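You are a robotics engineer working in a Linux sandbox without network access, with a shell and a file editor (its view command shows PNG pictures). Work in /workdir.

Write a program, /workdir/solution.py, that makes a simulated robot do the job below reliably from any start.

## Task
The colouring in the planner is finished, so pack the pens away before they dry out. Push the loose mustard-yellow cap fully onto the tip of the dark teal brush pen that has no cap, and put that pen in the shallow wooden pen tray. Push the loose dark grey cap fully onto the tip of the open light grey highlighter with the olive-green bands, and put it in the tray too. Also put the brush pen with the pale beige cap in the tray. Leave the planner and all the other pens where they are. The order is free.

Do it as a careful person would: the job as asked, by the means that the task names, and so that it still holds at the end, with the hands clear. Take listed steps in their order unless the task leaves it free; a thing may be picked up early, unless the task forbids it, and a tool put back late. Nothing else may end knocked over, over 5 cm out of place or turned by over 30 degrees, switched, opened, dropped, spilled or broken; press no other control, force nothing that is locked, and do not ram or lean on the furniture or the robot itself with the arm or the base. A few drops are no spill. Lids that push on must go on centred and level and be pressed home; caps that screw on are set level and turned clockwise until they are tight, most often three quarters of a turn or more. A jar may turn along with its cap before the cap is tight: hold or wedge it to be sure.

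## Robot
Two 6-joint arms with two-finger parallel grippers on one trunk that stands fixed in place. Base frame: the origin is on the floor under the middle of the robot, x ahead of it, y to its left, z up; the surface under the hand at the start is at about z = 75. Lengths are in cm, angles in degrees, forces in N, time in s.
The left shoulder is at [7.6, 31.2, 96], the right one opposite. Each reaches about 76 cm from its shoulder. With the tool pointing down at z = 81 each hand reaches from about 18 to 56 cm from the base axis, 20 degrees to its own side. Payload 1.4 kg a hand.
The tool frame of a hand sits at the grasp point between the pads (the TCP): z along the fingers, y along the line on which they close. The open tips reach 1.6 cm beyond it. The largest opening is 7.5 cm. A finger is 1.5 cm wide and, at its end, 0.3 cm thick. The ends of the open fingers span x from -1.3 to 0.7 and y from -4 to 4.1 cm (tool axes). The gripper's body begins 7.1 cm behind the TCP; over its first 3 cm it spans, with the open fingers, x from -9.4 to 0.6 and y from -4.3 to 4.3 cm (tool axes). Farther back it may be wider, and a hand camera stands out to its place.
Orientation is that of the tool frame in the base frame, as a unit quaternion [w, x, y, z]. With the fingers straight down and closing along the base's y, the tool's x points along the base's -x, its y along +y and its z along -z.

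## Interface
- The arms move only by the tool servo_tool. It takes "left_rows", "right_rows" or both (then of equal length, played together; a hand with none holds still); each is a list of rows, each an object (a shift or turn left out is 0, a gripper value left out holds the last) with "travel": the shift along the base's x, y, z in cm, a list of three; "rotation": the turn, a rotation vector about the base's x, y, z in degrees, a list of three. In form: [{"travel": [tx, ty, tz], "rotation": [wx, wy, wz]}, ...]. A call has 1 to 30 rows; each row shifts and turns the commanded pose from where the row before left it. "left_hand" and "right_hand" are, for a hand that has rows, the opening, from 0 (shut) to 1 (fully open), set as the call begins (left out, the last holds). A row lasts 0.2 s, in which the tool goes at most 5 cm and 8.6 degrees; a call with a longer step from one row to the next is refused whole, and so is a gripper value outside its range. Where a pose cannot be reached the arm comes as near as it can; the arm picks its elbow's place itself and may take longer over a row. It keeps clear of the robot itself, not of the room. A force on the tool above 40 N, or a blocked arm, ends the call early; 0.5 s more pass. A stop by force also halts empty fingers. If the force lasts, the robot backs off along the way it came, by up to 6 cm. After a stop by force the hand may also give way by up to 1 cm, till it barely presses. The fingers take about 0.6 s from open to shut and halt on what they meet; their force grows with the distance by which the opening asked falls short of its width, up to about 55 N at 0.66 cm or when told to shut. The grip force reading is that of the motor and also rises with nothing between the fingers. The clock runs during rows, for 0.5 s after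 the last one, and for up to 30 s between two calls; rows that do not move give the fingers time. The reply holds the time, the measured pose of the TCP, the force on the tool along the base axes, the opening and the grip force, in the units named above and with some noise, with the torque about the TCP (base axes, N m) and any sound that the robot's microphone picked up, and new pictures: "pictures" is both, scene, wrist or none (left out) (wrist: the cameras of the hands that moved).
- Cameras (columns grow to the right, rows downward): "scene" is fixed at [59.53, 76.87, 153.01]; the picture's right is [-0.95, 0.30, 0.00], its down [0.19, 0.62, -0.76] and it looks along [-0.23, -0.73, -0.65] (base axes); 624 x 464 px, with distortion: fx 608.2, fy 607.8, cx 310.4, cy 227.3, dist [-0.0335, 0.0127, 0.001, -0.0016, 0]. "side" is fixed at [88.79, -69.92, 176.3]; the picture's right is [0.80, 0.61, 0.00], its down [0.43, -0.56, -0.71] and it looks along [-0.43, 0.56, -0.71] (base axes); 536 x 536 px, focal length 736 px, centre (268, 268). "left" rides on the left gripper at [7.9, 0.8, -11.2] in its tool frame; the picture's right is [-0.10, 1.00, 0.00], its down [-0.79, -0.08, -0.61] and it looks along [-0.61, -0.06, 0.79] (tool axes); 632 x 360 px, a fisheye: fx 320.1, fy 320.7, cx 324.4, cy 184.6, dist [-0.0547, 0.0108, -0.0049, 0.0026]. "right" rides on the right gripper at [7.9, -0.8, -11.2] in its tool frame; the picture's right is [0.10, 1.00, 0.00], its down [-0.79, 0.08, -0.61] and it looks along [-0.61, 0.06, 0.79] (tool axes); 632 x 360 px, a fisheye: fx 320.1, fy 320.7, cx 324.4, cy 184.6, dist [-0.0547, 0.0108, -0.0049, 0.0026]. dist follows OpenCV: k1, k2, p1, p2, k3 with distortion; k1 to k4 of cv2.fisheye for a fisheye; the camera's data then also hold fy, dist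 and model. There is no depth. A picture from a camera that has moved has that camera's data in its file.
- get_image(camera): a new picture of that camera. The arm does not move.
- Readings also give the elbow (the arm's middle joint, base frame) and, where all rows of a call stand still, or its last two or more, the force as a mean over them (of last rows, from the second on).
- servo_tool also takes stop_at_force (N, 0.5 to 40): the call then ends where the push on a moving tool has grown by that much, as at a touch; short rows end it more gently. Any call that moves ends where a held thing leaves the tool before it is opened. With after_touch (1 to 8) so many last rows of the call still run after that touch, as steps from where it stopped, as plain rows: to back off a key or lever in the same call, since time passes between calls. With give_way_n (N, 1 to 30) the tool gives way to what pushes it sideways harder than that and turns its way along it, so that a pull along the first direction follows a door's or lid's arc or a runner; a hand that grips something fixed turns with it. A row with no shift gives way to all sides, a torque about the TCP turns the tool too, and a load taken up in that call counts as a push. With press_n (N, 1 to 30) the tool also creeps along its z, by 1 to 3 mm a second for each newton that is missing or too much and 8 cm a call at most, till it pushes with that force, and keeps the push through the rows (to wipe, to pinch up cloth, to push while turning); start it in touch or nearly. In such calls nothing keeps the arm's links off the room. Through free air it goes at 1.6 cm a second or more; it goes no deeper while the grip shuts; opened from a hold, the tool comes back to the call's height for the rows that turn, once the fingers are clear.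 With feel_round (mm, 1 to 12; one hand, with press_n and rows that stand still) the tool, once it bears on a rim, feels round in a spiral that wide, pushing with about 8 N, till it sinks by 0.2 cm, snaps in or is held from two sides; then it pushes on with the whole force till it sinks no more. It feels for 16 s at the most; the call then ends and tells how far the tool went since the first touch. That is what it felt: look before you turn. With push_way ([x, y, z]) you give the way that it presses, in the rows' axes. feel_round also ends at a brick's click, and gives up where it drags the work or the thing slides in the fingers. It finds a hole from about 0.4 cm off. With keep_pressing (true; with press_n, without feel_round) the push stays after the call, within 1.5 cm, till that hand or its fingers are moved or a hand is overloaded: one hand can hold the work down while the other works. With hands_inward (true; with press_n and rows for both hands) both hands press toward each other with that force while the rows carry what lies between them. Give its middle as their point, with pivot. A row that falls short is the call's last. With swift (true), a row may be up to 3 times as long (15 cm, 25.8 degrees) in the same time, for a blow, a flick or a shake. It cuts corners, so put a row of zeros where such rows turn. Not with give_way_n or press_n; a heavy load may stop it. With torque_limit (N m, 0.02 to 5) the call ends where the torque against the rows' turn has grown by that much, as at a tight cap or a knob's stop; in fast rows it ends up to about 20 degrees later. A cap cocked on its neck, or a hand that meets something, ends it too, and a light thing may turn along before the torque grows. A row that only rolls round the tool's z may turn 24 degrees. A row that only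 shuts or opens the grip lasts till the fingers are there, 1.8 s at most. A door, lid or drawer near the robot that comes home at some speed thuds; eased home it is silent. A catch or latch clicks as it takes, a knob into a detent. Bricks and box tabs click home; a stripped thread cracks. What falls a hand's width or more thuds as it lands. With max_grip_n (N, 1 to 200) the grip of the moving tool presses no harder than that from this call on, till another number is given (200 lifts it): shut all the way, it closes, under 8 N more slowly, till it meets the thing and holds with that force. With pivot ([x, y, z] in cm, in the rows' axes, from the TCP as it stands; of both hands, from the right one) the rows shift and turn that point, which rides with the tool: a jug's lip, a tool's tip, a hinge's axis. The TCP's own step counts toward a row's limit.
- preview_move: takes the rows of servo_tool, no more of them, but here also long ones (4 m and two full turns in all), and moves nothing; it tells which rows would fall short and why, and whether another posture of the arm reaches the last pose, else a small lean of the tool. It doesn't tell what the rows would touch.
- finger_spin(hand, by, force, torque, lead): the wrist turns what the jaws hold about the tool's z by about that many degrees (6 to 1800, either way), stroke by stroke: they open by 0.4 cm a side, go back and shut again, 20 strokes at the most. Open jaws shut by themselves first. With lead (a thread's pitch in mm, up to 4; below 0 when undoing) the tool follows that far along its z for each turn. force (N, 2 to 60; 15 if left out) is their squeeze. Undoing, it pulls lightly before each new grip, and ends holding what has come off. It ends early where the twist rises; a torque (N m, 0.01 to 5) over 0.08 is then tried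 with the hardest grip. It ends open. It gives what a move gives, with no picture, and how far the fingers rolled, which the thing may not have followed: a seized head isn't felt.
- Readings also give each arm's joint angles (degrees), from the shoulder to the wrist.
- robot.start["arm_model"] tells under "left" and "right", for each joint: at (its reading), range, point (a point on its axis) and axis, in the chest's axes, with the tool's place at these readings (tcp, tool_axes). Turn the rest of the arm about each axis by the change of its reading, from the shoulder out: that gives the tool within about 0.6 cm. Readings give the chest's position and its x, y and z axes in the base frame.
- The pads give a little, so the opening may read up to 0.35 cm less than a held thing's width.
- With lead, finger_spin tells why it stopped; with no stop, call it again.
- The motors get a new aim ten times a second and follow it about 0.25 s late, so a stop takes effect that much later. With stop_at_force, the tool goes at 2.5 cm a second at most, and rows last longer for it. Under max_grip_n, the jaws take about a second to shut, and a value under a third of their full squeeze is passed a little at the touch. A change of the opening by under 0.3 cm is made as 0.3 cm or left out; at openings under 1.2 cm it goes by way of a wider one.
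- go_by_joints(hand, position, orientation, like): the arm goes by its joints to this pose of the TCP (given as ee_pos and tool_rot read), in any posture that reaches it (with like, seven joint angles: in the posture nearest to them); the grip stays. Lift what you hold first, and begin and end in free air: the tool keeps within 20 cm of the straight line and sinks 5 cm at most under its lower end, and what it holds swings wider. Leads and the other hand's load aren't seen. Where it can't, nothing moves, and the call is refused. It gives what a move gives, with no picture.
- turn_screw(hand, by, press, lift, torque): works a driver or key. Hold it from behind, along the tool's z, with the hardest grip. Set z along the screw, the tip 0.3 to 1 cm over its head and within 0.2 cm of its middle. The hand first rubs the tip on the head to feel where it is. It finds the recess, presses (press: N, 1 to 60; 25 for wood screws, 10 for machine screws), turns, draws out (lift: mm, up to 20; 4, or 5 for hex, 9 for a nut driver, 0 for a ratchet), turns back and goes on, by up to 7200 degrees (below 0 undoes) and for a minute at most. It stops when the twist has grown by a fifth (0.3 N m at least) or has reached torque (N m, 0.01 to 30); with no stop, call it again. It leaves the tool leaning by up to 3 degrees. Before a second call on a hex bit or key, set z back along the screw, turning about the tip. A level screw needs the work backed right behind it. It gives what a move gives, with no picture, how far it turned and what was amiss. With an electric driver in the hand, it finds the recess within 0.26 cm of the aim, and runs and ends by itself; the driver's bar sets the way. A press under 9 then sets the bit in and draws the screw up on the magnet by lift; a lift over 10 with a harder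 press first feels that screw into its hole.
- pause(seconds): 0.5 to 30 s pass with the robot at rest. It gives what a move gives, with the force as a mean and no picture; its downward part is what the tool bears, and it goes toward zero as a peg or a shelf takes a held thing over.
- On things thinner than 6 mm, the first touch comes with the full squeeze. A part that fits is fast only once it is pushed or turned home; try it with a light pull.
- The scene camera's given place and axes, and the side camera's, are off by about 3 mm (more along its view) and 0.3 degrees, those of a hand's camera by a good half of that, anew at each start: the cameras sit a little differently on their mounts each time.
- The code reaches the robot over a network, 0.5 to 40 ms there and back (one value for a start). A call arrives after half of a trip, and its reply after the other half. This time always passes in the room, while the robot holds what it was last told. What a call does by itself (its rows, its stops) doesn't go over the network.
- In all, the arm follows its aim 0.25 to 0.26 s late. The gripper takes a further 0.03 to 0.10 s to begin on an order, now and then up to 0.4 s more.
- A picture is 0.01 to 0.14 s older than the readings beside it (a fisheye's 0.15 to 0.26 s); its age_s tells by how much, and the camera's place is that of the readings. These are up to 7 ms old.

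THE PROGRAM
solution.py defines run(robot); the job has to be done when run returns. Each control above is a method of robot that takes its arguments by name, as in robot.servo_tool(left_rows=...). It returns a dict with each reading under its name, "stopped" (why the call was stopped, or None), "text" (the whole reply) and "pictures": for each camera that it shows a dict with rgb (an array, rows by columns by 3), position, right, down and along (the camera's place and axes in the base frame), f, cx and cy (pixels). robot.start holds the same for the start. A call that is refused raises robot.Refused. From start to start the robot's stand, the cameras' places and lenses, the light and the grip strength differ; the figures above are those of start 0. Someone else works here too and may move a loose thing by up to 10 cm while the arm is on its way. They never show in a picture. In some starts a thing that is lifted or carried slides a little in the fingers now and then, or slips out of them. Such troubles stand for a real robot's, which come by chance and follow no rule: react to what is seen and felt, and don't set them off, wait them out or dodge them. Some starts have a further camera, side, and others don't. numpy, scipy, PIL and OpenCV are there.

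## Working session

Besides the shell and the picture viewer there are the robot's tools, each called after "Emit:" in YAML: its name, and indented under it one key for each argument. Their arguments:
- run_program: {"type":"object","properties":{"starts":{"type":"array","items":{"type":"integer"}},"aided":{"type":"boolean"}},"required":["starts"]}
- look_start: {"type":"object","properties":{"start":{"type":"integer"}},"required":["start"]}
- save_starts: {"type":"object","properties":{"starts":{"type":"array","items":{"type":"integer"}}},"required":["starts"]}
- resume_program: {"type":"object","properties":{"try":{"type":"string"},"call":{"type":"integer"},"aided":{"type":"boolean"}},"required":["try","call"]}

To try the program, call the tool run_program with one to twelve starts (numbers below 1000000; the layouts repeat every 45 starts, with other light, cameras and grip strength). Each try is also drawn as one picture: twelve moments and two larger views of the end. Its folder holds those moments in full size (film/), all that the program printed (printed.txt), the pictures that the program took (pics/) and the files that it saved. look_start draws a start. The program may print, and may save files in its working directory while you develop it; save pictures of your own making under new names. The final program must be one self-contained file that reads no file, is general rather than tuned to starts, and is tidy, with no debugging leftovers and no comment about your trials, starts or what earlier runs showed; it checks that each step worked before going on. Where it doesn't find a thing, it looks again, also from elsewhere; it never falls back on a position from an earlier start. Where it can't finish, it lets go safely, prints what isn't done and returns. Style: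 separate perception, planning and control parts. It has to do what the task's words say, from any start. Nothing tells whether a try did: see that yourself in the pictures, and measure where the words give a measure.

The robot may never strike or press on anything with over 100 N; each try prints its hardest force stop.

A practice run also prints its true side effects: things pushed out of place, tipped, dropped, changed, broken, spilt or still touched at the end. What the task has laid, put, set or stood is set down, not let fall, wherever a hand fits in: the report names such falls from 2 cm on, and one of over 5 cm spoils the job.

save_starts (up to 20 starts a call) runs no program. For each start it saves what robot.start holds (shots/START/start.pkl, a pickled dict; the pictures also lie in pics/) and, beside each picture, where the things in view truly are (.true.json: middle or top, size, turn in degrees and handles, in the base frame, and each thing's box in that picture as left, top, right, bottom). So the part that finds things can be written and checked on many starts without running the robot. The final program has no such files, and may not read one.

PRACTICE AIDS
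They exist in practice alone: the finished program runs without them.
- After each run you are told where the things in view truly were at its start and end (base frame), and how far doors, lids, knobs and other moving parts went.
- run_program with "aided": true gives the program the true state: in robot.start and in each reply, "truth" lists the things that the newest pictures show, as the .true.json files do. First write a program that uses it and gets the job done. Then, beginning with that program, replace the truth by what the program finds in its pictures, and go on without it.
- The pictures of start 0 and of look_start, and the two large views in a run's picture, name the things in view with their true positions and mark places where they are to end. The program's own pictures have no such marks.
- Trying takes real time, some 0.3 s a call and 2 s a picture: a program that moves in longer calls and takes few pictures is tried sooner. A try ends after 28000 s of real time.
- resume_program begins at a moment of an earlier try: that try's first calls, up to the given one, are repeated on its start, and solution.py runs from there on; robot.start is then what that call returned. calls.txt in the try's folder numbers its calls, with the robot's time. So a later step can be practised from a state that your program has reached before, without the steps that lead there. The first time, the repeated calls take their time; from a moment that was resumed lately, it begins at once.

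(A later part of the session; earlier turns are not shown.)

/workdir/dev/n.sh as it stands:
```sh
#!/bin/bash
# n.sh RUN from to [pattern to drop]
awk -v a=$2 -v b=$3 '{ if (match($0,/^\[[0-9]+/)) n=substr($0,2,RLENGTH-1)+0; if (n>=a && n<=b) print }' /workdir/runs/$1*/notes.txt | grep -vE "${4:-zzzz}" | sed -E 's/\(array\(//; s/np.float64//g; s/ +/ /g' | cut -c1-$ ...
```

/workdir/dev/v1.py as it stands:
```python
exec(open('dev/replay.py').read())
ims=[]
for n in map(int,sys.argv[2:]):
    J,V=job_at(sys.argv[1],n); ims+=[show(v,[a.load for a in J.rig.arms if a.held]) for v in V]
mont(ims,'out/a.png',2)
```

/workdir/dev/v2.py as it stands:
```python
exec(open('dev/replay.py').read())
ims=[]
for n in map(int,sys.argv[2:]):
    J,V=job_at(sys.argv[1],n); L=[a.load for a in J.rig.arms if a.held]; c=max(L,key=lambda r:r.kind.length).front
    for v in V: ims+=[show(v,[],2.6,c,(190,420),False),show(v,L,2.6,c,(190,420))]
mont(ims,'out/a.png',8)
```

```bash
cd /workdir; dev/n.sh 014_start0 82 143 "glide"; echo; dev/n.sh 014_start3 83 116 "glide"
```

```text
[82 t204] MEET left [37. -9. 82.] 165.0 0.26 [50. 30.]
[83 t205] load open highlighter mid [ 41.92 -10.87 80.83] hd 159.8 rise 18.7 sup 0.72 [1.4 1.2] 3 in hand [ 0.21 -0.04 1.6 ] 5.70 [ 0.95 0.01 -0.32] T [ 42.8, -10.9, 80.9]), -85.0, 75)
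[83 t205] load grey cap mid [33.23 -7.42 82.5 ] hd -12.3 rise -19.9 sup 1.00 [0. 1.] 2 in hand [-0.29 -0.06 1.2 ] 2.58 [0.57 0. 0.82] T [33.1, -7.8, 82.7]), 4.0, 75)
[83 t205] gap 1.40 miss 1.54 skew 7.6
[87 t211] load open highlighter mid [ 42.7 -10.58 80.5 ] hd 163.0 rise 16.6 sup 0.72 [1.6 1. ] 3 in hand [ 0.24 -0.06 1.61] 5.74 [ 0.93 0.01 -0.37] T [ 43.7, -10.4, 80.6]), -84.0, 79)
[87 t211] load grey cap mid [33.85 -8.31 83.37] hd -15.8 rise -13.6 sup 1.00 [0. 1.] 2 in hand [-0.01 -0.09 1.01] 2.26 [0.59 0. 0.81] T [33.9, -8.6, 83.1]), 12.0, 80)
[87 t211] gap 1.56 miss 0.45 skew 3.2
[91 t218] load open highlighter mid [ 42.75 -10.63 80.49] hd 163.3 rise 16.0 sup 0.72 [1.6 1. ] 2 in hand [ 0.24 -0.08 1.63] 5.68 [ 0.93 0.02 -0.36] T [ 43.7, -10.4, 80.6]), -85.0, 79)
[91 t218] load grey cap mid [34.66 -8.13 82.87] hd -18.4 rise -15.0 sup 1.00 [0.6 0.8] 2 in hand [-0.07 -0.08 1.05] 2.21 [0.62 0.01 0.78] T [34.7, -8.4, 82.6]), 6.0, 77)
[91 t218] gap 0.80 miss 0.01 skew 2.0
[93 t221] overlap -0.12 miss 0.13 skew 0.5
[94 t223] overlap 0.70 miss 0.10 skew 0.1
[96 t227] overlap 1.37 miss 0.13 skew 0.3
[98 t230] overlap 2.28 miss 0.12 skew 0.2
[99 t232] press 3.0 gap -3.03 [] strain 1.3 0.9 dq 1.4 0.4
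[100 t233] press 6.0 gap -3.19 [] strain 3.8 2.1 dq 1.5 0.6
[101 t234] press 8.0 gap -3.37 [] strain 5.4 3.1 dq 1.6 0.5
[102 t236] press 10.0 gap -3.52 [] strain 6.7 3.8 dq 2.2 0.6
[103 t237] press 12.0 gap -3.61 [] strain 8.8 4.5 dq 1.8 0.8
[104 t238] press 14.0 gap -3.72 [] strain 10.5 5.5 dq 1.9 0.7
[105 t240] press 16.0 gap -3.81 [] strain 11.8 6.2 dq 2.4 0.9
[106 t241] press 18.0 gap -3.85 [] strain 13.6 7.0 dq 2.3 1.0
[107 t243] press 9.0 gap -3.44 [] strain 5.9 3.2 dq 2.0 0.8
[108 t244] press 0.0 gap -2.45 [] strain 0.7 0.3 dq 0.7 0.3
[108 t244] overlap 2.45 miss 0.05 skew 0.9
[109 t246] press -2.5 gap -1.08 [] strain 0.5 0.8 dq 1.7 0.5
[109 t246] overlap 1.07 miss 0.25 skew 2.4
[110 t247] press 0.0 gap -2.07 [] strain 0.8 0.3 dq 0.8 0.3
[110 t247] TROUBLE the grey cap is not fast
[112 t252] survey Tray(middle=array([38. , 0.1]), heading=(-0.4854078292812416), edge=(-2.300000000000035)) 
 beige-capped pen mid [63.28 15.81 75.5 ] hd -24.0 rise -0.0 
 mustard cap mid [42.67 28.21 75.61] hd 0.4 rise -0.0 
 open brush pen mid [54.25 21.14 75.5 ] hd -0.3 rise -0.0
[117 t278] MEET left [40. 21. 82.] -135.0 0.26 [20. 70.]
[118 t279] load open highlighter mid [44.59 25.06 80.16] hd -138.6 rise 22.1 sup 0.72 [1.6 1. ] 2 in hand [ 0.52 -0.06 1.95] 5.34 [ 0.88 0.01 -0.48] T [44.6, 25.6, 81.1]), -39.0, 83)
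[118 t279] load grey cap mid [37.51 18.45 83.18] hd 47.0 rise -16.0 sup 1.00 [0. 1.] 2 in hand [-0.26 -0.04 1.19] 2.53 [0.58 0.01 0.81] T [37.6, 18. , 83. ]), -28.0, 76)
[118 t279] gap 2.13 miss 0.66 skew 8.0
[123 t287] load open highlighter mid [44.09 26.12 81.31] hd -129.6 rise 2.4 sup 1.00 [1.8 1.8] 4 in hand [0.01 0.02 1.04] 5.08 [ 0.97 0.01 -0.26] T [44. , 25.9, 81.2]), -38.0, 90)
[123 t287] load grey cap mid [37.92 18.63 82.99] hd 51.2 rise -17.1 sup 1.00 [0.4 1. ] 3 in hand [ 0.09 -0.05 0.95] 2.39 [0.49 0.01 0.87] T [37.7, 18.6, 82.6]), -30.0, 77)
[123 t287] gap 1.83 miss 0.82 skew 14.7
[127 t293] load open highlighter mid [44.01 26.16 81.55] hd -128.6 rise -0.0 sup 0.96 [1.8 2.6] 3 in hand [-0.03 0.03 0.86] 5.11 [ 0.98 0. -0.21] T [44. , 25.9, 81.3]), -38.0, 90)
[127 t293] load grey cap mid [38.54 19.42 81.57] hd 52.5 rise -3.8 sup 0.75 [0.4 0.8] 3 in hand [ 0.12 -0.06 0.94] 2.36 [0.46 0.01 0.89] T [38.2, 19.4, 81.1]), -51.0, 91)
[127 t293] gap 0.69 miss 0.14 skew 4.0
[131 t300] load open highlighter mid [44.11 26.19 81.43] hd -128.6 rise 0.1 sup 0.97 [1.8 4.6] 5 in hand [-0. 0.03 0.99] 5.03 [ 0.98 0. -0.22] T [44. , 25.9, 81.3]), -38.0, 90)
[131 t300] load grey cap mid [38.45 19.66 82.53] hd 47.8 rise 3.1 sup 0.78 [0.6 0.8] 3 in hand [-0.02 -0.06 1.02] 2.35 [0.52 0.02 0.86] T [38.2, 19.6, 82.2]), -59.0, 97)
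[131 t300] gap 0.65 miss 1.21 skew 4.9
[135 t306] load open highlighter mid [44.18 26.2 81.34] hd -128.7 rise 0.3 sup 0.96 [1.8 2.8] 4 in hand [0.02 0.02 1.08] 4.99 [ 0.98 0. -0.22] T [44. , 25.9, 81.3]), -38.0, 90)
[135 t306] load grey cap mid [38.37 19.85 82.14] hd 50.9 rise 1.5 sup 0.89 [0.8 0.8] 3 in hand [-0.18 -0.06 1.12] 2.48 [0.53 0.02 0.84] T [38.1, 19.7, 81.9]), -53.0, 95)
[135 t306] gap 0.60 miss 0.98 skew 1.9
[139 t313] load open highlighter mid [44.23 26.22 81.32] hd -128.7 rise 0.4 sup 1.00 [1.8 3. ] 4 in hand [0.03 0. 1.12] 4.95 [ 0.98 0. -0.22] T [44. , 25.9, 81.3]), -38.0, 90)
[139 t313] load grey cap mid [38.39 19.64 81.93] hd 46.5 rise 3.2 sup 1.00 [1. 0.8] 2 in hand [-0.39 -0.05 1.31] 2.35 [0.62 0.02 0.79] T [38.3, 19.4, 81.8]), -51.0, 95)
[139 t313] gap 0.80 miss 0.73 skew 6.0
[143 t319] load open highlighter mid [43.42 25.38 81.59] hd -128.8 rise 0.1 sup 0.55 [1. 1.4] 2 in hand [-0.03 0.02 0.85] 6.13 [ 0.98 0. -0.22] T [44.1, 25.9, 81.3]), -38.0, 90)
[143 t319] load grey cap mid [39.41 19.08 81.44] hd 46.3 rise 2.1 sup 1.00 [1. 1.] 1 in hand [-0.24 -0.06 1.22] 2.40 [0.68 0.02 0.74] T [39.5, 18.8, 81.1]), -43.0, 92)
[143 t319] gap -0.58 miss 0.98 skew 5.3
[143 t319] TROUBLE the grey cap does not line up with its pen

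[83 t208] MEET left [34. 24. 82.] -60.0 0.26 [-20. -70.]
[84 t208] load open highlighter mid [31.14 29.1 80.55] hd -60.6 rise 15.8 sup 1.00 [1.8 1.8] 7 in hand [0.01 0.02 1.19] 5.08 [ 1. 0. -0.03] T [31.3, 29. , 80.5]), 23.0, 76)
[84 t208] load grey cap mid [36.11 20.08 83.25] hd 119.6 rise -15.4 sup 1.00 [0. 1.2] 1 in hand [ 0.06 -0.07 0.95] 2.57 [0.64 0. 0.76] T [36.3, 20. , 83.1]), -149.0, 74)
[84 t208] gap 2.65 miss 0.23 skew 0.5
[90 t218] load open highlighter mid [31.03 29.17 80.44] hd -59.8 rise 15.7 sup 1.00 [1.8 1.8] 7 in hand [0.01 0.03 1.16] 5.13 [ 1. 0. -0.04] T [31.2, 29.1, 80.4]), 24.0, 77)
[90 t218] load grey cap mid [35.56 21.42 82.91] hd 118.7 rise -15.2 sup 1.00 [0.6 1.4] 2 in hand [ 0.1 -0.05 0.92] 2.67 [0.63 0. 0.78] T [35.7, 21.3, 82.8]), -149.0, 75)
[90 t218] gap 1.31 miss 0.07 skew 1.5
[94 t224] load open highlighter mid [30.99 29.15 80.36] hd -59.5 rise 16.3 sup 1.00 [1.8 1.8] 7 in hand [0.01 0.04 1.22] 5.11 [ 1. 0. -0.05] T [31.2, 29.1, 80.4]), 24.0, 77)
[94 t224] load grey cap mid [35.19 21.94 82.69] hd 119.1 rise -15.9 sup 1.00 [1.2 1.4] 2 in hand [ 0.13 -0.08 0.9 ] 2.65 [0.61 0.01 0.79] T [35.4, 21.9, 82.6]), -147.0, 74)
[94 t224] gap 0.66 miss 0.09 skew 1.4
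[96 t228] overlap -0.09 miss 0.06 skew 0.1
[98 t232] overlap 0.80 miss 0.17 skew 0.1
[100 t235] overlap 1.36 miss 0.08 skew 0.2
[101 t237] overlap 2.31 miss 0.03 skew 0.4
[102 t238] press 3.0 gap -2.47 [] strain 2.9 1.0 dq 0.2 0.2
[103 t240] press 6.0 gap -2.62 [] strain 5.8 2.2 dq 0.4 0.2
[104 t241] press 8.0 gap -2.78 [] strain 7.7 2.9 dq 0.5 0.3
[105 t242] press 10.0 gap -2.87 [] strain 9.6 3.6 dq 0.7 0.4
[106 t243] press 12.0 gap -2.99 [] strain 11.5 4.3 dq 0.8 0.5
[107 t244] MSG None snap ['heard: snap']
[107 t244] press 14.0 gap -3.14 ['snap'] strain 13.5 5.1 dq 0.9 0.5
[108 t246] press 7.0 gap -2.83 ['snap'] strain 6.6 2.4 dq 0.6 0.4
[109 t248] press 0.0 gap -2.34 ['snap'] strain 0.4 0.3 dq 0.4 0.3
[109 t248] overlap 2.34 miss 0.15 skew 0.3
[110 t249] press -2.5 gap -2.02 ['snap'] strain 2.5 1.0 dq 0.3 0.3
[110 t249] overlap 2.02 miss 0.25 skew 0.4
[111 t250] press 0.0 gap -2.34 ['snap'] strain 0.5 0.4 dq 0.5 0.4
[112 t251] load open highlighter mid [31.05 29.06 80.67] hd -59.4 rise 13.3 sup 1.00 [1.4 4. ] 5 in hand [0. 0.07 0.96] 5.18 [ 1. -0.01 -0.01] T [31.2, 29. , 80.4]), 24.0, 76)
[112 t251] load grey cap mid [33.66 24.66 81.86] hd 122.4 rise -15.3 sup 1.00 [1.8 1.8] 2 in hand [ 0.13 -0.06 0.89] 3.01 [0.64 0.01 0.77] T [34. , 24.4, 81.8]), -146.0, 74)
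[112 t251] gap -2.74 miss 0.09 skew 2.7
[115 t256] load capped highlighter mid [31.37 28.58 80.75] hd -60.4 rise 13.3 sup 1.00 [2.8 4.4] 6 in hand [-0. 0.02 1. ] 6.36 [1. 0. 0.] T [31.2, 29. , 80.4]), 24.0, 76)
[115 t256] PUT left capped highlighter mid [33.37 -7.15 76.05] hd -179.7 rise -0.0
```

```bash
cd /workdir; dev/n.sh 014_start0 68 82; python3 dev/v2.py 014_start0 83 91; python3 - <<'E'
import cv2; print(cv2.imread('/workdir/out/a.png').shape)
E
```

```text
[68 t165] load grey cap mid [ 44.58 -31.09 81.51] hd 168.9 rise -89.6 sup 1.00 [1.] 1 in hand [0.12 0.05 0.9 ] 2.33 [0.64 0. 0.76] T [ 44.9, -30.9, 81.2]), -95.0, 0)
[68 t165] width 1.01
[68 t165] TAKE open highlighter left back 5.0 way [ 0.98 0. -0.21]
[71 t177] spot open highlighter mid [38.3 -5.97 76.05] hd -179.8 rise -0.0 sure 1.00 moved [-0. -0.05 0. ] T [38.3, -6.1, 76. ]), -90.0, 90)
[73 t181] glide left [0.13 0.01 0.02] 2
[74 t181] spot open highlighter mid [38.33 -6.01 76.05] hd -179.9 rise -0.0 sure 0.98 moved [ 0.03 -0.04 0. ] T [38.3, -6.1, 76. ]), -90.0, 90)
[75 t183] glide left [ 0.1 -0.01 -0.06] 2
[76 t185] glide left [ 0.03 -0.04 0.2 ] 3
[78 t190] glide left [-0.15 0.03 -0.59] 1
[79 t190] load open highlighter mid [38.24 -5.97 79.91] hd 179.7 rise 0.4 sup 1.00 [1.8] 5 in hand [0.02 0.02 1.07] 5.00 [ 0.98 0. -0.21] T [38.3, -6.1, 79.8]), -90.0, 90)
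[79 t190] width 0.96
[82 t204] MEET left [37. -9. 82.] 165.0 0.26 [50. 30.]
(420, 1520, 3)
```

View /workdir/out/a.png

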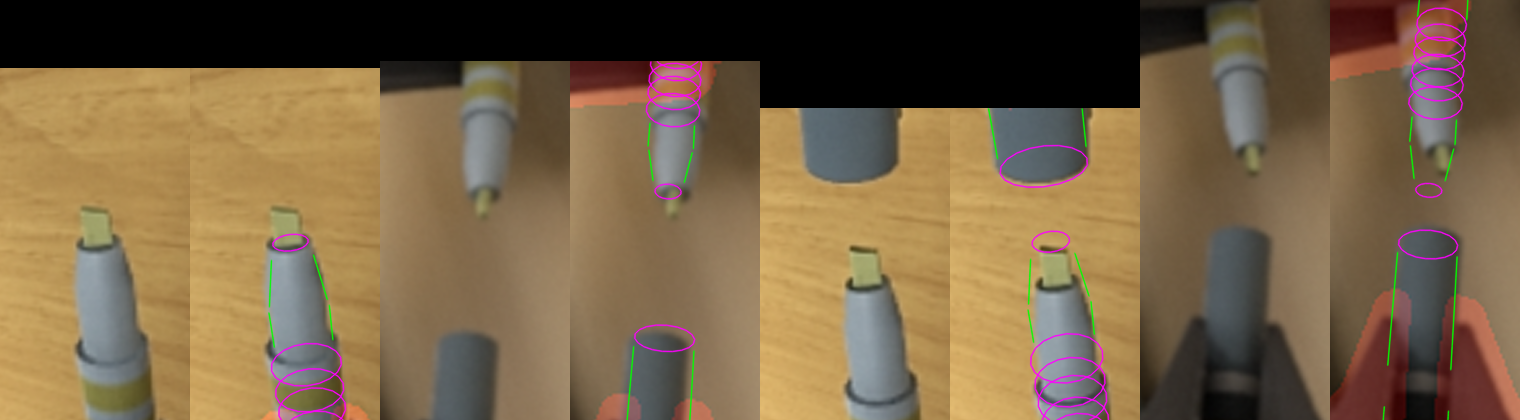

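```bash
cd /workdir; dev/n.sh 014_start0 118 143 "load"; echo; dev/n.sh 014_start0 241 312 ""|cut -c1-170
```

```text
[118 t279] gap 2.13 miss 0.66 skew 8.0
[120 t283] glide left [-0.14 0.15 -0.16] 2
[122 t286] glide right [ 0.06 -0.03 0.12] 3
[123 t287] gap 1.83 miss 0.82 skew 14.7
[126 t293] glide right [ 0.01 -0. -0.1 ] 3
[127 t293] gap 0.69 miss 0.14 skew 4.0
[130 t299] glide right [-0.03 0.23 0.99] 3
[131 t300] gap 0.65 miss 1.21 skew 4.9
[134 t306] glide right [-0.26 0.24 0.71] 3
[135 t306] gap 0.60 miss 0.98 skew 1.9
[138 t312] glide right [-0.15 0.18 0.61] 3
[139 t313] gap 0.80 miss 0.73 skew 6.0
[142 t318] glide right [ 0.4 -0.29 -0.02] 3
[143 t319] gap -0.58 miss 0.98 skew 5.3
[143 t319] TROUBLE the grey cap does not line up with its pen

[241 t525] load mustard cap mid [33.59 17.55 78.79] hd -21.3 rise 1.7 sup 1.00 [2.4] 3 in hand [ 0.01 -0. 1.45] 3.90 [ 1. 0.01 -0.03] T [33.8, 17.1, 79.3]), -111.0, 91)
[241 t525] width 1.12
[241 t525] TAKE open brush pen left back 5.2 way [1. 0. 0.]
[244 t538] spot open brush pen mid [48.03 23.57 75.5 ] hd 59.6 rise -0.0 sure 1.00 moved [-0.2 -0.42 0. ] T [48. , 23.6, 75.5]), -30.0, 90)
[245 t540] glide left [-0.03 0.01 0.03] 2
[246 t541] spot open brush pen mid [48.05 23.59 75.5 ] hd 59.7 rise -0.0 sure 1.00 moved [ 0.02 0.02 -0. ] T [48. , 23.6, 75.5]), -30.0, 90)
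[248 t544] glide left [ 0.15 -0.03 0.09] 2
[251 t550] glide left [ 0.07 -0.07 0.24] 3
[253 t554] glide left [-0.07 0.07 -0.47] 1
[254 t555] load open brush pen mid [48.04 23.63 79.36] hd 59.7 rise -0.3 sup 1.00 [2.8] 1 in hand [-0. -0.02 1.15] 5.16 [1. 0. 0.] T [48. , 23.6, 79.3]), -30.0, 90)
[254 t555] width 0.88
[256 t569] MEET left [ 43. -21. 79.6] 75.0 -0.26 [-70. 0.]
[257 t570] load open brush pen mid [ 40.84 -29.13 82.51] hd 74.7 rise -15.0 sup 1.00 [2.8 0. ] 1 in hand [-0. 0.07 1.17] 5.14 [ 1. -0. 0.] T [ 41.1, -29. , 82.3]), 20.0, 
[257 t570] load mustard cap mid [ 44.24 -16.29 78.31] hd -106.2 rise 15.3 sup 0.85 [0. 2.2] 2 in hand [0.03 0.12 1.68] 3.95 [ 1. 0.01 -0.05] T [ 44.4, -16.5, 79.2]), 157.
[257 t570] gap 2.57 miss 0.62 skew 0.9
[258 t572] glide left [-0.03 0.13 -0.06] 2
[260 t575] glide right [-0.09 0.06 -0.04] 3
[261 t576] load open brush pen mid [ 40.72 -29.16 81.86] hd 75.4 rise -14.7 sup 1.00 [2.8 0.6] 2 in hand [0. 0.12 1.09] 5.17 [ 1. -0. -0.01] T [ 41. , -29. , 81.6]), 20.0
[261 t576] load mustard cap mid [ 43.85 -17.28 78.38] hd -105.3 rise 15.8 sup 0.69 [0. 1.8] 2 in hand [0.04 0.13 1.8 ] 3.88 [ 1. 0.01 -0.06] T [ 44. , -17.5, 79.4]), 158.
[261 t576] gap 1.42 miss 0.20 skew 1.2
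[264 t582] glide right [ 0.12 -0.03 0.09] 3
[265 t582] load open brush pen mid [ 40.69 -29.15 81.88] hd 75.2 rise -14.8 sup 1.00 [2.8 1.2] 2 in hand [0. 0.11 1.07] 5.18 [ 1. -0. -0.01] T [ 40.9, -29. , 81.6]), 20.0
[265 t582] load mustard cap mid [ 43.75 -18.13 79.77] hd -104.1 rise 23.9 sup 0.78 [1. 1.8] 3 in hand [0.08 0.12 1.34] 4.31 [ 0.98 0. -0.22] T [ 43.9, -18.1, 79.9]), 159.
[265 t582] gap 0.28 miss 1.27 skew 9.2
[268 t588] glide right [-0.22 -0.1 -0.19] 3
[269 t589] load open brush pen mid [ 40.76 -29.17 81.83] hd 75.6 rise -14.4 sup 1.00 [2.8 1.2] 2 in hand [0. 0.1 1.12] 5.20 [ 1. -0. -0.02] T [ 40.9, -29. , 81.6]), 20.0,
[269 t589] load mustard cap mid [ 43.41 -18.08 78.45] hd -104.2 rise 16.7 sup 0.90 [1. 2.6] 3 in hand [0.15 0.15 1.59] 4.34 [ 0.97 -0. -0.25] T [ 43.6, -18.1, 78.7]), 164
[269 t589] gap 0.53 miss 0.38 skew 2.4
[272 t594] glide right [-0.16 -0.05 -0.07] 3
[273 t595] load open brush pen mid [ 40.82 -29.12 81.78] hd 75.9 rise -14.2 sup 1.00 [3. 1.2] 2 in hand [0. 0.1 1.16] 5.28 [ 1. 0. -0.02] T [ 40.9, -29. , 81.6]), 20.0, 1
[273 t595] load mustard cap mid [ 43.49 -17.95 78.86] hd -104.5 rise 14.9 sup 0.85 [0.8 2.6] 3 in hand [0.14 0.13 1.53] 4.39 [ 0.97 -0. -0.25] T [ 43.7, -18. , 79.1]), 16
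[273 t595] gap 0.50 miss 0.15 skew 0.8
[275 t599] glide right [ 0.02 0.03 -0. ] 3
[275 t599] overlap -0.13 miss 0.02 skew 0.1
[277 t602] glide right [ 0.03 -0.01 0.08] 2
[277 t602] overlap 0.71 miss 0.08 skew 0.1
[279 t606] glide right [-0.17 -0.13 0.01] 2
[279 t606] overlap 1.49 miss 0.12 skew 0.2
[281 t610] glide right [-0.03 0.57 -0.04] 2
[281 t610] overlap 2.57 miss 0.05 skew 1.8
[281 t610] TROUBLE the mustard cap does not go over the tip
[282 t613] glide right [-0. -0.71 0.25] 1
[283 t615] glide right [-0.08 -0.22 -0.17] 1
[283 t615] survey Tray(middle=array([38. , 0.1]), heading=(-0.4854078292812416), edge=(-2.300000000000035)) 
 beige-capped pen mid [63.28 15.81 75.5 ] hd -24.0 rise -0.0 
 open highlighter mid [44.8 35.99 75.55] hd -179.4 rise -0.0 
 grey cap mid [ 38.09 -37.92 76.8 ] hd -56.2 rise -90.0
[286 t629] MEET left [ 40. -21. 79.6] 75.0 -0.26 [-70. -10.]
[287 t629] load open brush pen mid [ 37.66 -29.21 80.98] hd 74.9 rise -13.8 sup 1.00 [2.8 0. ] 1 in hand [0. 0.08 1.15] 5.15 [ 1. -0. -0.03] T [ 37.9, -29. , 80.7]), 17.0
[287 t629] load mustard cap mid [ 41.63 -15.99 78.03] hd -103.4 rise 23.1 sup 0.81 [0. 2.6] 2 in hand [0.55 0.2 2.29] 3.78 [ 0.92 -0.02 -0.39] T [ 42. , -16.3, 79. ]), 16
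[287 t629] gap 2.79 miss 0.93 skew 9.5
[289 t633] glide left [-0.09 0.06 0. ] 2
[292 t639] glide right [-0.05 -0.01 -0.06] 3
[293 t640] load open brush pen mid [ 37.75 -29.28 81.91] hd 75.7 rise -14.5 sup 1.00 [2.8 1. ] 2 in hand [0.01 0.09 1.16] 5.18 [ 1. 0.01 -0.03] T [ 37.8, -29.1, 81.7]), 2
[293 t640] load mustard cap mid [ 40.71 -17.82 78.82] hd -101.5 rise 29.2 sup 0.73 [0. 3.2] 3 in hand [1.05 0.18 2.35] 3.90 [ 0.79 -0.03 -0.61] T [ 41.1, -17.8, 79.5]), 1
[293 t640] gap 0.96 miss 0.60 skew 14.9
[296 t645] glide right [-0.05 -0.08 -0.06] 3
[297 t646] load open brush pen mid [ 37.67 -29.27 81.91] hd 74.9 rise -14.4 sup 1.00 [2.8 2.4] 2 in hand [0. 0.09 1.13] 5.19 [ 1. 0.01 -0.02] T [ 37.8, -29.1, 81.7]), 21.
[297 t646] load mustard cap mid [ 40.49 -18.07 78.56] hd -101.1 rise 25.9 sup 0.50 [0. 2.4] 3 in hand [1.05 0.18 2.35] 3.90 [ 0.79 -0.03 -0.61] T [ 40.9, -18.3, 79.5]), 1
[297 t646] gap 0.64 miss 0.13 skew 0.8
[300 t651] glide right [0.01 0.06 0.06] 3
[301 t652] load open brush pen mid [ 37.66 -29.29 81.94] hd 74.6 rise -14.6 sup 1.00 [2.8 2.2] 2 in hand [0. 0.08 1.13] 5.16 [ 1. 0.01 -0.02] T [ 37.8, -29.1, 81.7]), 21.
[301 t652] load mustard cap mid [ 40.64 -18.04 78.7 ] hd -102.2 rise 25.3 sup 0.46 [0. 2.2] 3 in hand [1.05 0.18 2.35] 3.90 [ 0.79 -0.03 -0.61] T [ 41. , -18.3, 79.6]), 1
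[301 t652] gap 0.71 miss 0.04 skew 0.2
[304 t658] glide right [-0.26 -0.14 -0.18] 3
[305 t658] load open brush pen mid [ 37.7 -29.31 81.92] hd 74.8 rise -14.5 sup 1.00 [2.8 2.4] 2 in hand [0. 0.08 1.17] 5.16 [ 1. 0.01 -0.02] T [ 37.8, -29.1, 81.7]), 21.0
[305 t658] load mustard cap mid [ 40.44 -18.17 78.79] hd -106.9 rise 8.5 sup 0.62 [0.4 2.6] 2 in hand [0.78 0.21 2.26] 4.10 [ 0.85 -0.03 -0.52] T [ 40.7, -18.4, 79.4]), 1
[305 t658] gap 0.56 miss 0.54 skew 6.2
[307 t662] glide right [-0.06 -0. -0.02] 3
[308 t663] load open brush pen mid [ 37.68 -29.27 81.91] hd 74.9 rise -14.3 sup 1.00 [2.8 1.8] 2 in hand [0. 0.08 1.12] 5.21 [ 1. 0.01 -0.03] T [ 37.8, -29.1, 81.7]), 21.
[308 t663] load mustard cap mid [ 40.62 -18.17 78.78] hd -102.1 rise 26.2 sup 0.62 [0. 3.] 3 in hand [1.34 0.22 2.42] 3.81 [ 0.73 -0.04 -0.69] T [ 41. , -18.3, 79.5]), 17
[308 t663] gap 0.60 miss 0.30 skew 12.3
[311 t668] glide right [ 0.11 -0.05 -0.06] 3
[312 t669] load open brush pen mid [ 37.65 -29.32 81.97] hd 74.4 rise -14.9 sup 1.00 [2.8 2.2] 2 in hand [0. 0.08 1.14] 5.15 [ 1. 0.01 -0.02] T [ 37.8, -29.1, 81.7]), 21.
[312 t669] load mustard cap mid [ 40.78 -17.78 78.57] hd -103.3 rise 21.0 sup 0.32 [0. 1.4] 3 in hand [1.34 0.22 2.42] 3.81 [ 0.73 -0.04 -0.69] T [ 41.1, -18.2, 79.6]), 1
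[312 t669] gap 0.79 miss 0.03 skew 0.9
[312 t669] TROUBLE the mustard cap does not line up with its pen
```

```bash
cd /workdir; W=210 dev/n.sh 014_start1 82 160 "glide|^ "| sed -E 's/open //; s/highlighter/hl/; s/in hand/ih/' | grep -vE "press (3|6|8|10|12|14|16)\.0" | head -70; dev/n.sh 014_start1 296 338 "glide|^ "
```

```text
[82 t205] MEET left [31. 24. 82.] -45.0 0.26 [-40. -50.]
[83 t206] load hl mid [27.19 27.81 80.55] hd -46.3 rise 14.3 sup 0.61 [1.2 1. ] 2 ih [ 0. -0.03 1.19] 5.91 [ 1. -0. -0.01] T [26.4, 28. , 80.5]), 3.0, 76)
[83 t206] load grey cap mid [34.24 21.42 83.05] hd 131.1 rise -18.5 sup 1.00 [0. 1.4] 2 ih [-0.15 -0.01 1.12] 2.89 [ 0.61 -0. 0.8 ] T [34. , 21. , 83.4]), 28.0, 73)
[83 t206] gap 1.82 miss 0.76 skew 4.9
[87 t212] load hl mid [26.23 28.98 80.35] hd -45.0 rise 14.5 sup 1.00 [1.8 1.8] 7 ih [0. 0.03 1.08] 5.04 [ 1. -0.01 -0. ] T [26.1, 28.5, 80.4]), 3.0, 75)
[87 t212] load grey cap mid [33.19 21.97 82.69] hd 134.0 rise -15.7 sup 1.00 [0. 1.4] 2 ih [-0.2 0. 1.15] 2.96 [0.6 0. 0.8] T [32.9, 21.4, 83.1]), 34.0, 77)
[87 t212] gap 2.15 miss 0.25 skew 1.5
[91 t218] load hl mid [26.21 28.99 80.36] hd -45.1 rise 14.2 sup 1.00 [1.8 1.8] 7 ih [0. 0.04 1.07] 5.03 [ 1. -0.01 0. ] T [26.1, 28.5, 80.4]), 3.0, 75)
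[91 t218] load grey cap mid [32.09 22.71 82.77] hd 137.3 rise -12.5 sup 1.00 [0.8 1.4] 3 ih [ 0.01 -0.02 0.99] 2.80 [0.64 0. 0.77] T [31.9, 22.4, 82.9]), 36.0, 78)
[91 t218] gap 0.93 miss 0.43 skew 2.9
[95 t224] load hl mid [26.23 29. 80.4 ] hd -45.1 rise 14.1 sup 1.00 [1.8 1.8] 6 ih [0. 0.05 1.03] 5.05 [ 1. -0.01 0.01] T [26.1, 28.5, 80.4]), 3.0, 75)
[95 t224] load grey cap mid [32.24 22.99 82.46] hd 130.3 rise -17.5 sup 1.00 [1.2 1.4] 3 ih [ 0.12 -0.02 0.92] 2.73 [0.56 0. 0.83] T [32.1, 22.7, 82.5]), 32.0, 76)
[95 t224] gap 0.75 miss 0.24 skew 5.5
[99 t230] load hl mid [26.24 29.03 80.44] hd -45.5 rise 13.6 sup 1.00 [1.8 1.8] 5 ih [0. 0.05 1. ] 5.05 [ 1. -0.01 0.02] T [26.1, 28.5, 80.4]), 3.0, 75)
[99 t230] load grey cap mid [32.15 23.12 82.52] hd 137.5 rise -11.6 sup 1.00 [1.2 1.4] 3 ih [ 0.04 -0.03 0.97] 2.85 [0.61 0.01 0.79] T [31.9, 22.8, 82.6]), 39.0, 80)
[99 t230] gap 0.62 miss 0.12 skew 3.5
[103 t236] load hl mid [26.22 29.03 80.46] hd -45.5 rise 13.0 sup 1.00 [1.8 1.8] 5 ih [0. 0.07 1. ] 5.04 [ 1. -0.02 0.02] T [26.1, 28.5, 80.4]), 3.0, 75)
[103 t236] load grey cap mid [32.22 23.01 82.74] hd 130.3 rise -16.6 sup 1.00 [1. 1.4] 3 ih [ 0.18 -0.04 0.88] 2.78 [0.54 0.01 0.84] T [32.1, 22.7, 82.8]), 35.0, 78)
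[103 t236] gap 0.80 miss 0.27 skew 5.4
[107 t242] load hl mid [26.24 29.02 80.46] hd -45.2 rise 13.6 sup 1.00 [1.8 1.8] 5 ih [0. 0.06 0.98] 5.06 [ 1. -0.02 0.01] T [26.1, 28.6, 80.4]), 3.0, 75)
[107 t242] load grey cap mid [32.2 22.84 82.42] hd 134.9 rise -12.8 sup 0.92 [0.8 1.4] 3 ih [ 0.19 -0.04 0.87] 2.71 [0.55 0.01 0.84] T [31.9, 22.7, 82.4]), 42.0, 81)
[107 t242] gap 0.80 miss 0.16 skew 0.8
[110 t248] overlap -0.20 miss 0.24 skew 0.1
[111 t250] overlap 0.71 miss 0.07 skew 0.2
[113 t253] overlap 1.39 miss 0.03 skew 0.2
[114 t255] overlap 2.12 miss 0.05 skew 0.2
[122 t265] press 18.0 gap -3.35 [] strain 16.2 6.8 dq 1.0 0.8
[123 t267] press 9.0 gap -2.79 [] strain 8.1 3.2 dq 0.7 0.6
[124 t269] press 0.0 gap -2.10 [] strain 0.5 0.7 dq 0.5 0.7
[124 t269] overlap 2.10 miss 0.02 skew 0.3
[125 t270] press -2.5 gap -0.93 [] strain 0.7 0.9 dq 1.7 0.6
[125 t270] overlap 0.93 miss 0.20 skew 1.4
[126 t271] press 0.0 gap -1.62 [] strain 1.0 0.3 dq 1.0 0.3
[126 t271] TROUBLE the grey cap is not fast
[128 t276] survey Tray(middle=array([32.76, -4.8 ]), heading=(-0.5491098724160668), edge=(-2.300000000000035)) 
[131 t293] MEET left [31. 21. 82.] -60.0 0.26 [-30. -60.]
[132 t294] load hl mid [28.34 26.3 80.52] hd -60.4 rise 16.9 sup 1.00 [1.8 1.8] 6 ih [0. 0.03 1.03] 5.03 [ 1. -0. -0.01] T [28.2, 26. , 80.6]), 1.0, 73)
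[132 t294] load grey cap mid [33.39 17.4 83.01] hd 118.2 rise -16.1 sup 1.00 [0. 1.4] 2 ih [ 0.12 -0.06 0.93] 2.80 [0.53 0.01 0.85] T [33.3, 17. , 83.2]), 27.0, 78)
[132 t294] gap 2.51 miss 0.56 skew 1.6
[135 t298] load hl mid [28.04 26.24 80.44] hd -60.6 rise 13.8 sup 1.00 [1.8 1.8] 7 ih [0. 0.02 0.97] 5.06 [ 1. -0. 0.02] T [27.8, 25.8, 80.4]), 3.0, 75)
[135 t298] load grey cap mid [32.44 18.16 82.97] hd 118.6 rise -16.1 sup 0.88 [0. 1.4] 3 ih [ 0.28 -0.05 0.84] 2.73 [0.5 0.01 0.86] T [32.3, 17.9, 83. ]), 30.0, 79)
[135 t298] gap 1.54 miss 0.23 skew 2.4
[139 t305] load hl mid [28. 26.17 80.37] hd -59.4 rise 15.1 sup 1.00 [1.8 2. ] 6 ih [0. 0.04 1.03] 5.08 [ 1. -0.01 -0.01] T [27.8, 25.8, 80.4]), 3.0, 75)
[139 t305] load grey cap mid [32.13 18.9 82.61] hd 119.1 rise -13.7 sup 0.92 [1. 1.4] 3 ih [ 0.35 -0.04 0.8 ] 2.72 [0.5 0.01 0.87] T [32.1, 18.7, 82.6]), 32.0, 81)
[139 t305] gap 0.66 miss 0.11 skew 2.0
[140 t306] overlap -0.05 miss 0.11 skew 0.3
[142 t310] overlap 0.78 miss 0.13 skew 0.1
[143 t312] overlap 1.35 miss 0.07 skew 0.1
[145 t315] overlap 2.00 miss 0.06 skew 0.5
[153 t324] press 18.0 gap -2.98 [] strain 16.6 6.0 dq 0.9 1.1
[154 t326] press 9.0 gap -2.56 [] strain 8.2 3.0 dq 0.5 1.0
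[155 t328] press 0.0 gap -1.98 [] strain 0.2 0.2 dq 0.2 0.2
[155 t328] overlap 1.98 miss 0.08 skew 0.7
[156 t329] press -2.5 gap -1.59 [] strain 2.2 0.7 dq 0.3 0.3
[156 t329] overlap 1.59 miss 0.17 skew 1.1
[157 t331] press 0.0 gap -2.03 [] strain 0.2 0.3 dq 0.2 0.3
[158 t331] load hl mid [27.88 26.3 80.31] hd -59.8 rise 14.4 sup 0.82 [1. 4.4] 4 ih [0. 0.02 1.03] 5.03 [ 1. -0.01 -0.01] T [27.7, 26. , 80.3]), 5.0, 76)
[158 t331] load grey cap mid [30.92 21.27 81.76] hd 121.4 rise -14.6 sup 0.93 [1.2 1.4] 3 ih [ 0.27 -0.05 0.84] 2.68 [0.52 0.01 0.86] T [30.8, 21. , 81.8]), 32.0, 80)
[158 t331] gap -1.95 miss 0.09 skew 1.2
[296 t637] spot mustard cap mid [ 30.22 -37.68 75.61] hd 139.8 rise 0.0 sure 1.00 moved [ 0.22 0.32 -0. ] T [ 30.5, -37.8, 75.6]), 50.0, 91)
[296 t637] TAKE beige-capped pen left back 6.3 way [-0.91 -0. 0.41]
[299 t646] spot beige-capped pen mid [58.15 10.63 75.5 ] hd -24.4 rise -0.0 sure 0.97 moved [ 0.3 -0.18 -0. ] T [57.4, 11. , 75.5]), -114.0, 90)
[301 t649] spot beige-capped pen mid [58.36 10.6 75.5 ] hd -24.2 rise -0.0 sure 0.08 moved [ 0.21 -0.02 -0. ] T [57.4, 11. , 75.5]), -114.0, 90)
[301 t649] TROUBLE the beige-capped pen does not show where it was
[331 t722] survey Tray(middle=array([32.72, -4.9 ]), heading=(-0.5527982989185052), edge=(-2.300000000000035)) 
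[331 t722] TAKE beige-capped pen left back 6.3 way [-0.91 -0. 0.41]
[334 t737] spot beige-capped pen mid [58.22 10.59 75.5 ] hd -24.3 rise 0.0 sure 0.96 moved [ 0.06 -0.21 0. ] T [57.4, 11. , 75.5]), -114.0, 90)
[337 t742] spot beige-capped pen mid [58.38 10.62 75.5 ] hd -24.3 rise 0.0 sure 0.16 moved [0.16 0.03 0. ] T [57.4, 11. , 75.5]), -114.0, 90)
[337 t742] TROUBLE the beige-capped pen does not show where it was
[338 t747] end cpu 50
```

```bash
cd /workdir; W=210 dev/n.sh 014_start2 78 100 "^ "| sed -E 's/open //; s/highlighter/hl/; s/in hand/ih/' ; W=210 dev/n.sh 014_start2 225 228; W=210 dev/n.sh 014_start2 259 286 "^ "| sed -E 's/open //; s/in hand/ih/' 
```

```text
[78 t202] MEET left [43. 12. 82.] -75.0 0.26 [-20. -70.]
[79 t202] load hl mid [41.49 17.97 80.6 ] hd -77.3 rise 9.8 sup 1.00 [1.8 1.8] 6 ih [-0.19 -0.01 1.73] 5.05 [ 0.97 -0. 0.25] T [41.6, 18.4, 80.7]), 5.0, 78)
[79 t202] load grey cap mid [44.28 7.89 83.27] hd 104.6 rise -15.3 sup 1.00 [0. 2.] 1 ih [0.22 0.1 0.81] 3.36 [0.65 0.01 0.76] T [43.2, 7.5, 84.2]), 14.0, 76)
[79 t202] gap 2.76 miss 0.82 skew 5.9
[81 t206] glide left [-0. -0.03 -0.16] 2
[82 t208] glide right [ 0.02 0.01 -0. ] 3
[83 t208] load hl mid [41.43 17.77 80.22] hd -75.4 rise 15.2 sup 1.00 [1.8 1.8] 6 ih [-0.19 -0. 1.74] 5.02 [0.97 0. 0.25] T [41.6, 18.2, 80.4]), 3.0, 73)
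[83 t208] load grey cap mid [43.76 9. 82.64] hd 104.9 rise -14.7 sup 0.69 [0. 2.2] 1 ih [0.22 0.08 0.81] 3.39 [0.65 0.01 0.76] T [42.6, 8.6, 83.6]), 15.0, 77)
[83 t208] gap 1.39 miss 0.04 skew 0.5
[86 t214] glide right [-0.05 -0.06 -0.06] 3
[87 t214] load hl mid [41.63 16.88 80.38] hd -74.9 rise 16.2 sup 0.72 [1.2 1.4] 4 ih [-0.2 -0.01 1.83] 5.93 [0.97 0. 0.23] T [41.6, 18.2, 80.4]), 3.0, 73)
[87 t214] load grey cap mid [43.49 9.56 82.42] hd 105.0 rise -15.0 sup 0.58 [0. 2.2] 1 ih [0.21 0.06 0.81] 3.36 [0.65 0.01 0.76] T [42.3, 9.3, 83.3]), 15.0, 77)
[87 t214] gap -0.18 miss 0.15 skew 1.3
[90 t220] glide right [ 0.02 -0.05 0.1 ] 3
[91 t221] load hl mid [41.41 17.76 80.19] hd -75.2 rise 15.9 sup 1.00 [1.8 1.8] 5 ih [-0.19 -0.01 1.78] 5.02 [0.97 0. 0.24] T [41.6, 18.2, 80.4]), 3.0, 73)
[91 t221] load grey cap mid [43.81 8.81 82.94] hd 105.1 rise -16.2 sup 0.79 [0. 2.2] 1 ih [0.22 0.1 0.81] 3.40 [0.65 0.01 0.76] T [42.6, 8.5, 83.8]), 15.0, 75)
[91 t221] gap 1.66 miss 0.10 skew 0.3
[92 t223] glide right [0.03 0.02 0.03] 3
[93 t224] load hl mid [41.43 17.77 80.25] hd -75.4 rise 15.3 sup 1.00 [1.8 1.8] 7 ih [-0.19 -0.01 1.73] 5.03 [0.97 0. 0.25] T [41.6, 18.2, 80.4]), 3.0, 73)
[93 t224] load grey cap mid [43.6 9.68 82.58] hd 104.8 rise -15.9 sup 0.58 [0. 2.2] 1 ih [0.22 0.08 0.81] 3.40 [0.66 0.02 0.76] T [42.4, 9.3, 83.5]), 15.0, 75)
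[93 t224] gap 0.70 miss 0.04 skew 0.6
[96 t229] glide right [-0.15 0.09 -0. ] 3
[97 t229] load hl mid [41.43 17.76 80.23] hd -75.3 rise 15.6 sup 1.00 [1.8 1.8] 5 ih [-0.19 -0.02 1.75] 5.03 [0.97 0. 0.24] T [41.6, 18.2, 80.4]), 3.0, 73)
[97 t229] load grey cap mid [43.5 9.65 82.59] hd 104.7 rise -15.1 sup 0.58 [0. 2.2] 1 ih [0.22 0.11 0.8 ] 3.36 [0.65 0.01 0.76] T [42.3, 9.3, 83.5]), 15.0, 76)
[97 t229] gap 0.70 miss 0.06 skew 0.5
[99 t233] glide right [ 0. -0.04 -0.01] 3
[100 t234] load hl mid [41.44 17.76 80.24] hd -75.4 rise 15.4 sup 1.00 [1.8 1.8] 7 ih [-0.19 -0.02 1.74] 5.03 [0.97 0. 0.25] T [41.6, 18.2, 80.4]), 3.0, 73)
[100 t234] load grey cap mid [43.57 9.61 82.51] hd 104.7 rise -15.8 sup 0.58 [0. 2.2] 1 ih [0.22 0.09 0.81] 3.38 [0.66 0.01 0.76] T [42.4, 9.3, 83.4]), 15.0, 76)
[100 t234] gap 0.73 miss 0.06 skew 0.3
[100 t234] TROUBLE the grey cap does not line up with its pen
[225 t489] load mustard cap mid [34.31 28.16 79.38] hd -100.1 rise 3.0 sup 1.00 [2.2] 3 in hand [ 0.02 -0.02 1.38] 3.89 [ 1. 0. -0.05] T [34.3, 28.6, 79.6]), 170.0, 90)
[225 t489] width 1.17
[225 t489] TAKE open brush pen right back 5.2 way [1. 0. 0.]
[228 t501] spot open brush pen mid [27.84 20.4 75.5 ] hd -20.0 rise 0.0 sure 0.00 moved [-0. 0.44 -0. ] T [28.1, 20.5, 75.5]), -110.0, 90)
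[228 t501] TROUBLE the open brush pen does not show where it was
[259 t587] MEET right [40. 18. 82.] -75.0 0.0 [70. 10.]
[260 t587] load brush pen mid [37.91 26.55 82.67] hd -74.8 rise -0.2 sup 1.00 [3. 0.2] 1 ih [-0. 0.09 1.03] 5.34 [ 1. 0.01 -0.01] T [38.3, 26.4, 83. ]), -164.0, 90)
[260 t587] load mustard cap mid [41.14 13.25 81.43] hd 105.4 rise -0.9 sup 1.00 [0. 2.4] 3 ih [ 0.01 -0.09 1.64] 3.79 [ 1. 0.01 -0.01] T [41.3, 14.1, 81.8]), 15.0, 88)
[260 t587] gap 2.34 miss 1.30 skew 1.2
[262 t591] glide right [-0.11 -0.19 -0.66] 2
[264 t595] glide left [ 0.03 0.05 -0.11] 3
[265 t595] load brush pen mid [37.61 25.95 81.4 ] hd -74.9 rise 0.7 sup 0.92 [3. 1.6] 1 ih [-0. 0.09 0.94] 5.88 [ 1. 0. -0.01] T [37.9, 26.3, 81.6]), -163.0, 89)
[265 t595] load mustard cap mid [40.86 14.21 81.42] hd 104.5 rise -0.5 sup 1.00 [0.2 2.4] 3 ih [ 0.01 -0.1 1.57] 3.81 [ 1. 0.01 -0.02] T [41. , 14.9, 81.7]), 15.0, 88)
[265 t595] gap 0.83 miss 0.15 skew 0.7
[268 t601] glide left [ 0.04 -0. -0.03] 3
[269 t601] load brush pen mid [37.59 26.01 81.45] hd -74.6 rise 0.5 sup 0.92 [3. 1.6] 1 ih [-0. 0.1 0.93] 5.84 [ 1. 0.01 -0. ] T [37.9, 26.4, 81.7]), -163.0, 89)
[269 t601] load mustard cap mid [40.83 14.32 81.5 ] hd 105.2 rise -0.6 sup 1.00 [0.2 2.2] 3 ih [ 0.01 -0.07 1.57] 3.82 [ 1. 0.01 -0.02] T [41. , 15. , 81.8]), 15.0, 88)
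[269 t601] gap 0.78 miss 0.07 skew 0.2
[272 t607] glide left [0.04 0.01 0.01] 3
[273 t607] load brush pen mid [37.61 26.05 81.5 ] hd -74.7 rise 0.3 sup 0.92 [3. 1.6] 1 ih [-0. 0.08 0.91] 5.81 [ 1. 0.01 -0. ] T [37.9, 26.4, 81.7]), -164.0, 89)
[273 t607] load mustard cap mid [40.83 14.4 81.55] hd 105.3 rise -0.5 sup 1.00 [0.2 2.2] 3 ih [ 0.01 -0.07 1.58] 3.82 [ 1. 0.01 -0.02] T [41. , 15.1, 81.9]), 15.0, 88)
[273 t607] gap 0.74 miss 0.03 skew 0.1
[276 t613] glide left [-0.21 0.11 -0.16] 3
[277 t613] load brush pen mid [37.59 26.05 81.55] hd -74.4 rise 0.2 sup 0.92 [3. 1.8] 1 ih [-0. 0.09 0.9 ] 5.83 [1. 0.01 0. ] T [37.9, 26.4, 81.7]), -164.0, 89)
[277 t613] load mustard cap mid [40.58 14.54 81.42] hd 104.8 rise -0.3 sup 1.00 [0.4 2.2] 3 ih [ 0.01 -0.09 1.57] 3.80 [ 1. 0.01 -0.02] T [40.7, 15.2, 81.7]), 15.0, 88)
[277 t613] gap 0.54 miss 0.26 skew 0.8
[280 t619] glide left [-0.04 0.02 -0.02] 3
[281 t619] load brush pen mid [37.6 26.09 81.59] hd -74.5 rise 0.2 sup 0.92 [3. 1.6] 1 ih [-0. 0.09 0.9 ] 5.81 [1. 0.01 0. ] T [37.9, 26.4, 81.8]), -164.0, 89)
[281 t619] load mustard cap mid [40.81 14.45 81.58] hd 105.7 rise 0.0 sup 1.00 [0.4 2.2] 3 ih [ 0.01 -0.08 1.57] 3.79 [ 1. 0.01 -0.02] T [41. , 15.1, 81.9]), 16.0, 88)
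[281 t619] gap 0.73 miss 0.04 skew 0.3
[284 t625] glide left [ 0.1 -0.04 0.09] 3
[285 t625] load brush pen mid [37.65 26.08 81.62] hd -74.8 rise 0.3 sup 0.92 [3. 1.6] 1 ih [-0. 0.07 0.92] 5.86 [ 1. 0.01 -0. ] T [37.9, 26.5, 81.8]), -164.0, 89)
[285 t625] load mustard cap mid [40.93 14.43 81.7 ] hd 105.5 rise -0.2 sup 1.00 [0.2 2.2] 3 ih [ 0.01 -0.07 1.57] 3.79 [ 1. 0.01 -0.02] T [41.1, 15.2, 82. ]), 16.0, 88)
[285 t625] gap 0.75 miss 0.11 skew 0.3
[285 t625] TROUBLE the mustard cap does not line up with its pen
[286 t627] glide left [-0.08 0.08 -0.02] 1
[286 t627] survey Tray(middle=array([27.97, -0.51]), heading=(0.17087674807052095), edge=(-2.300000000000035)) 
[286 t627] PUT left mustard cap mid [36. 18. 75.61] hd -160.0 rise 0.0
[286 t627] TROUBLE the right hand has no free way
[286 t627] survey Tray(middle=array([27.97, -0.51]), heading=(0.17087674807052095), edge=(-2.300000000000035)) 
[286 t627] PUT left mustard cap mid [36. 18. 75.61] hd -160.0 rise 0.0
[286 t627] TROUBLE the right hand has no free way
```

```bash
cd /workdir; dev/n.sh 014_start2 30 66 "glide"; python3 dev/v1.py 014_start2 55 57 62 93
```

```text
[30 t73] calibrated 1035
[30 t73] survey Tray(middle=array([28. , -0.4]), heading=(0.05150161233255384), edge=(-2.300000000000035)) 
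 mustard cap mid [32.48 27.49 75.61] hd 0.7 rise -0.0 
 open highlighter mid [ 28.9 -23.46 75.55] hd -179.9 rise -0.0 
 open brush pen mid [43.94 20.55 75.5 ] hd 0.3 rise -0.0 
 beige-capped pen mid [53.05 15.38 75.5 ] hd -23.4 rise -0.0 
 grey cap mid [ 35.07 -31.41 76.81] hd -32.2 rise -90.0
[30 t73] TAKE open highlighter right back 8.7 way [1. 0. 0.]
[32 t98] spot open highlighter mid [ 29.1 -23.3 75.55] hd -179.8 rise -0.0 sure 1.00 moved [ 0.2 0.17 -0. ] T [ 28.8, -23. , 75.5]), -90.0, 90)
[35 t102] spot open highlighter mid [ 29.2 -23.36 75.55] hd 179.9 rise -0.0 sure 1.00 moved [ 0.1 -0.06 -0. ] T [ 28.8, -23. , 75.5]), -90.0, 90)
[40 t111] load open highlighter mid [ 29.34 -23.29 79.55] hd 180.0 rise -1.4 sup 1.00 [2.8] 6 in hand [-0. 0.03 1.12] 8.62 [1. 0. 0.03] T [ 28.9, -23. , 79.8]), -90.0, 90)
[40 t111] width 0.96
[40 t111] PUT right open highlighter mid [ 30. -22. 75.55] hd -140.0 rise 0.0
[42 t115] load open highlighter mid [ 29.94 -22.03 79.88] hd -140.6 rise -0.8 sup 1.00 [2.8] 6 in hand [-0.01 0.05 1.18] 8.64 [1. 0. 0.04] T [ 29.6, -21.9, 80.2]), -51.0, 89)
[44 t118] load open highlighter mid [ 29.96 -21.99 77.72] hd -140.2 rise -0.0 sup 1.00 [2.8] 6 in hand [-0.01 0.05 1.2 ] 8.59 [1. 0.01 0.04] T [ 29.5, -21.9, 78. ]), -50.0, 88)
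[52 t132] spot open highlighter mid [ 29.87 -22.12 75.55] hd -139.7 rise 0.0 sure 1.00 moved [-0.13 -0.12 -0. ] T [ 29.6, -21.8, 75.6]), -50.0, 90)
[52 t132] TAKE grey cap right back 2.9 way [0.64 0. 0.77]
[54 t138] spot grey cap mid [ 35.2 -31.04 76.81] hd -39.6 rise -90.0 sure 1.00 moved [ 0.13 0.37 -0. ] T [ 35. , -30.9, 76.8]), -90.0, 0)
[56 t144] spot grey cap mid [ 35.12 -32. 76.8 ] hd -19.2 rise -90.0 sure 0.86 moved [-0.08 -0.96 -0.01] T [ 35. , -30.9, 76.8]), -90.0, 0)
[62 t158] load grey cap mid [ 35.1 -31.97 80.47] hd 97.5 rise -89.4 sup 1.00 [2.] 1 in hand [0.21 0.07 0.82] 3.34 [0.65 0.01 0.76] T [ 34.6, -31. , 81.1]), -88.0, 1)
[62 t158] width 0.96
[62 t158] TAKE open highlighter left back 5.0 way [0.98 0. 0.21]
[66 t172] spot open highlighter mid [ 29.78 -22.52 75.55] hd -139.5 rise 0.0 sure 1.00 moved [-0.09 -0.4 0. ] T [ 29.6, -21.8, 75.6]), -50.0, 90)
```

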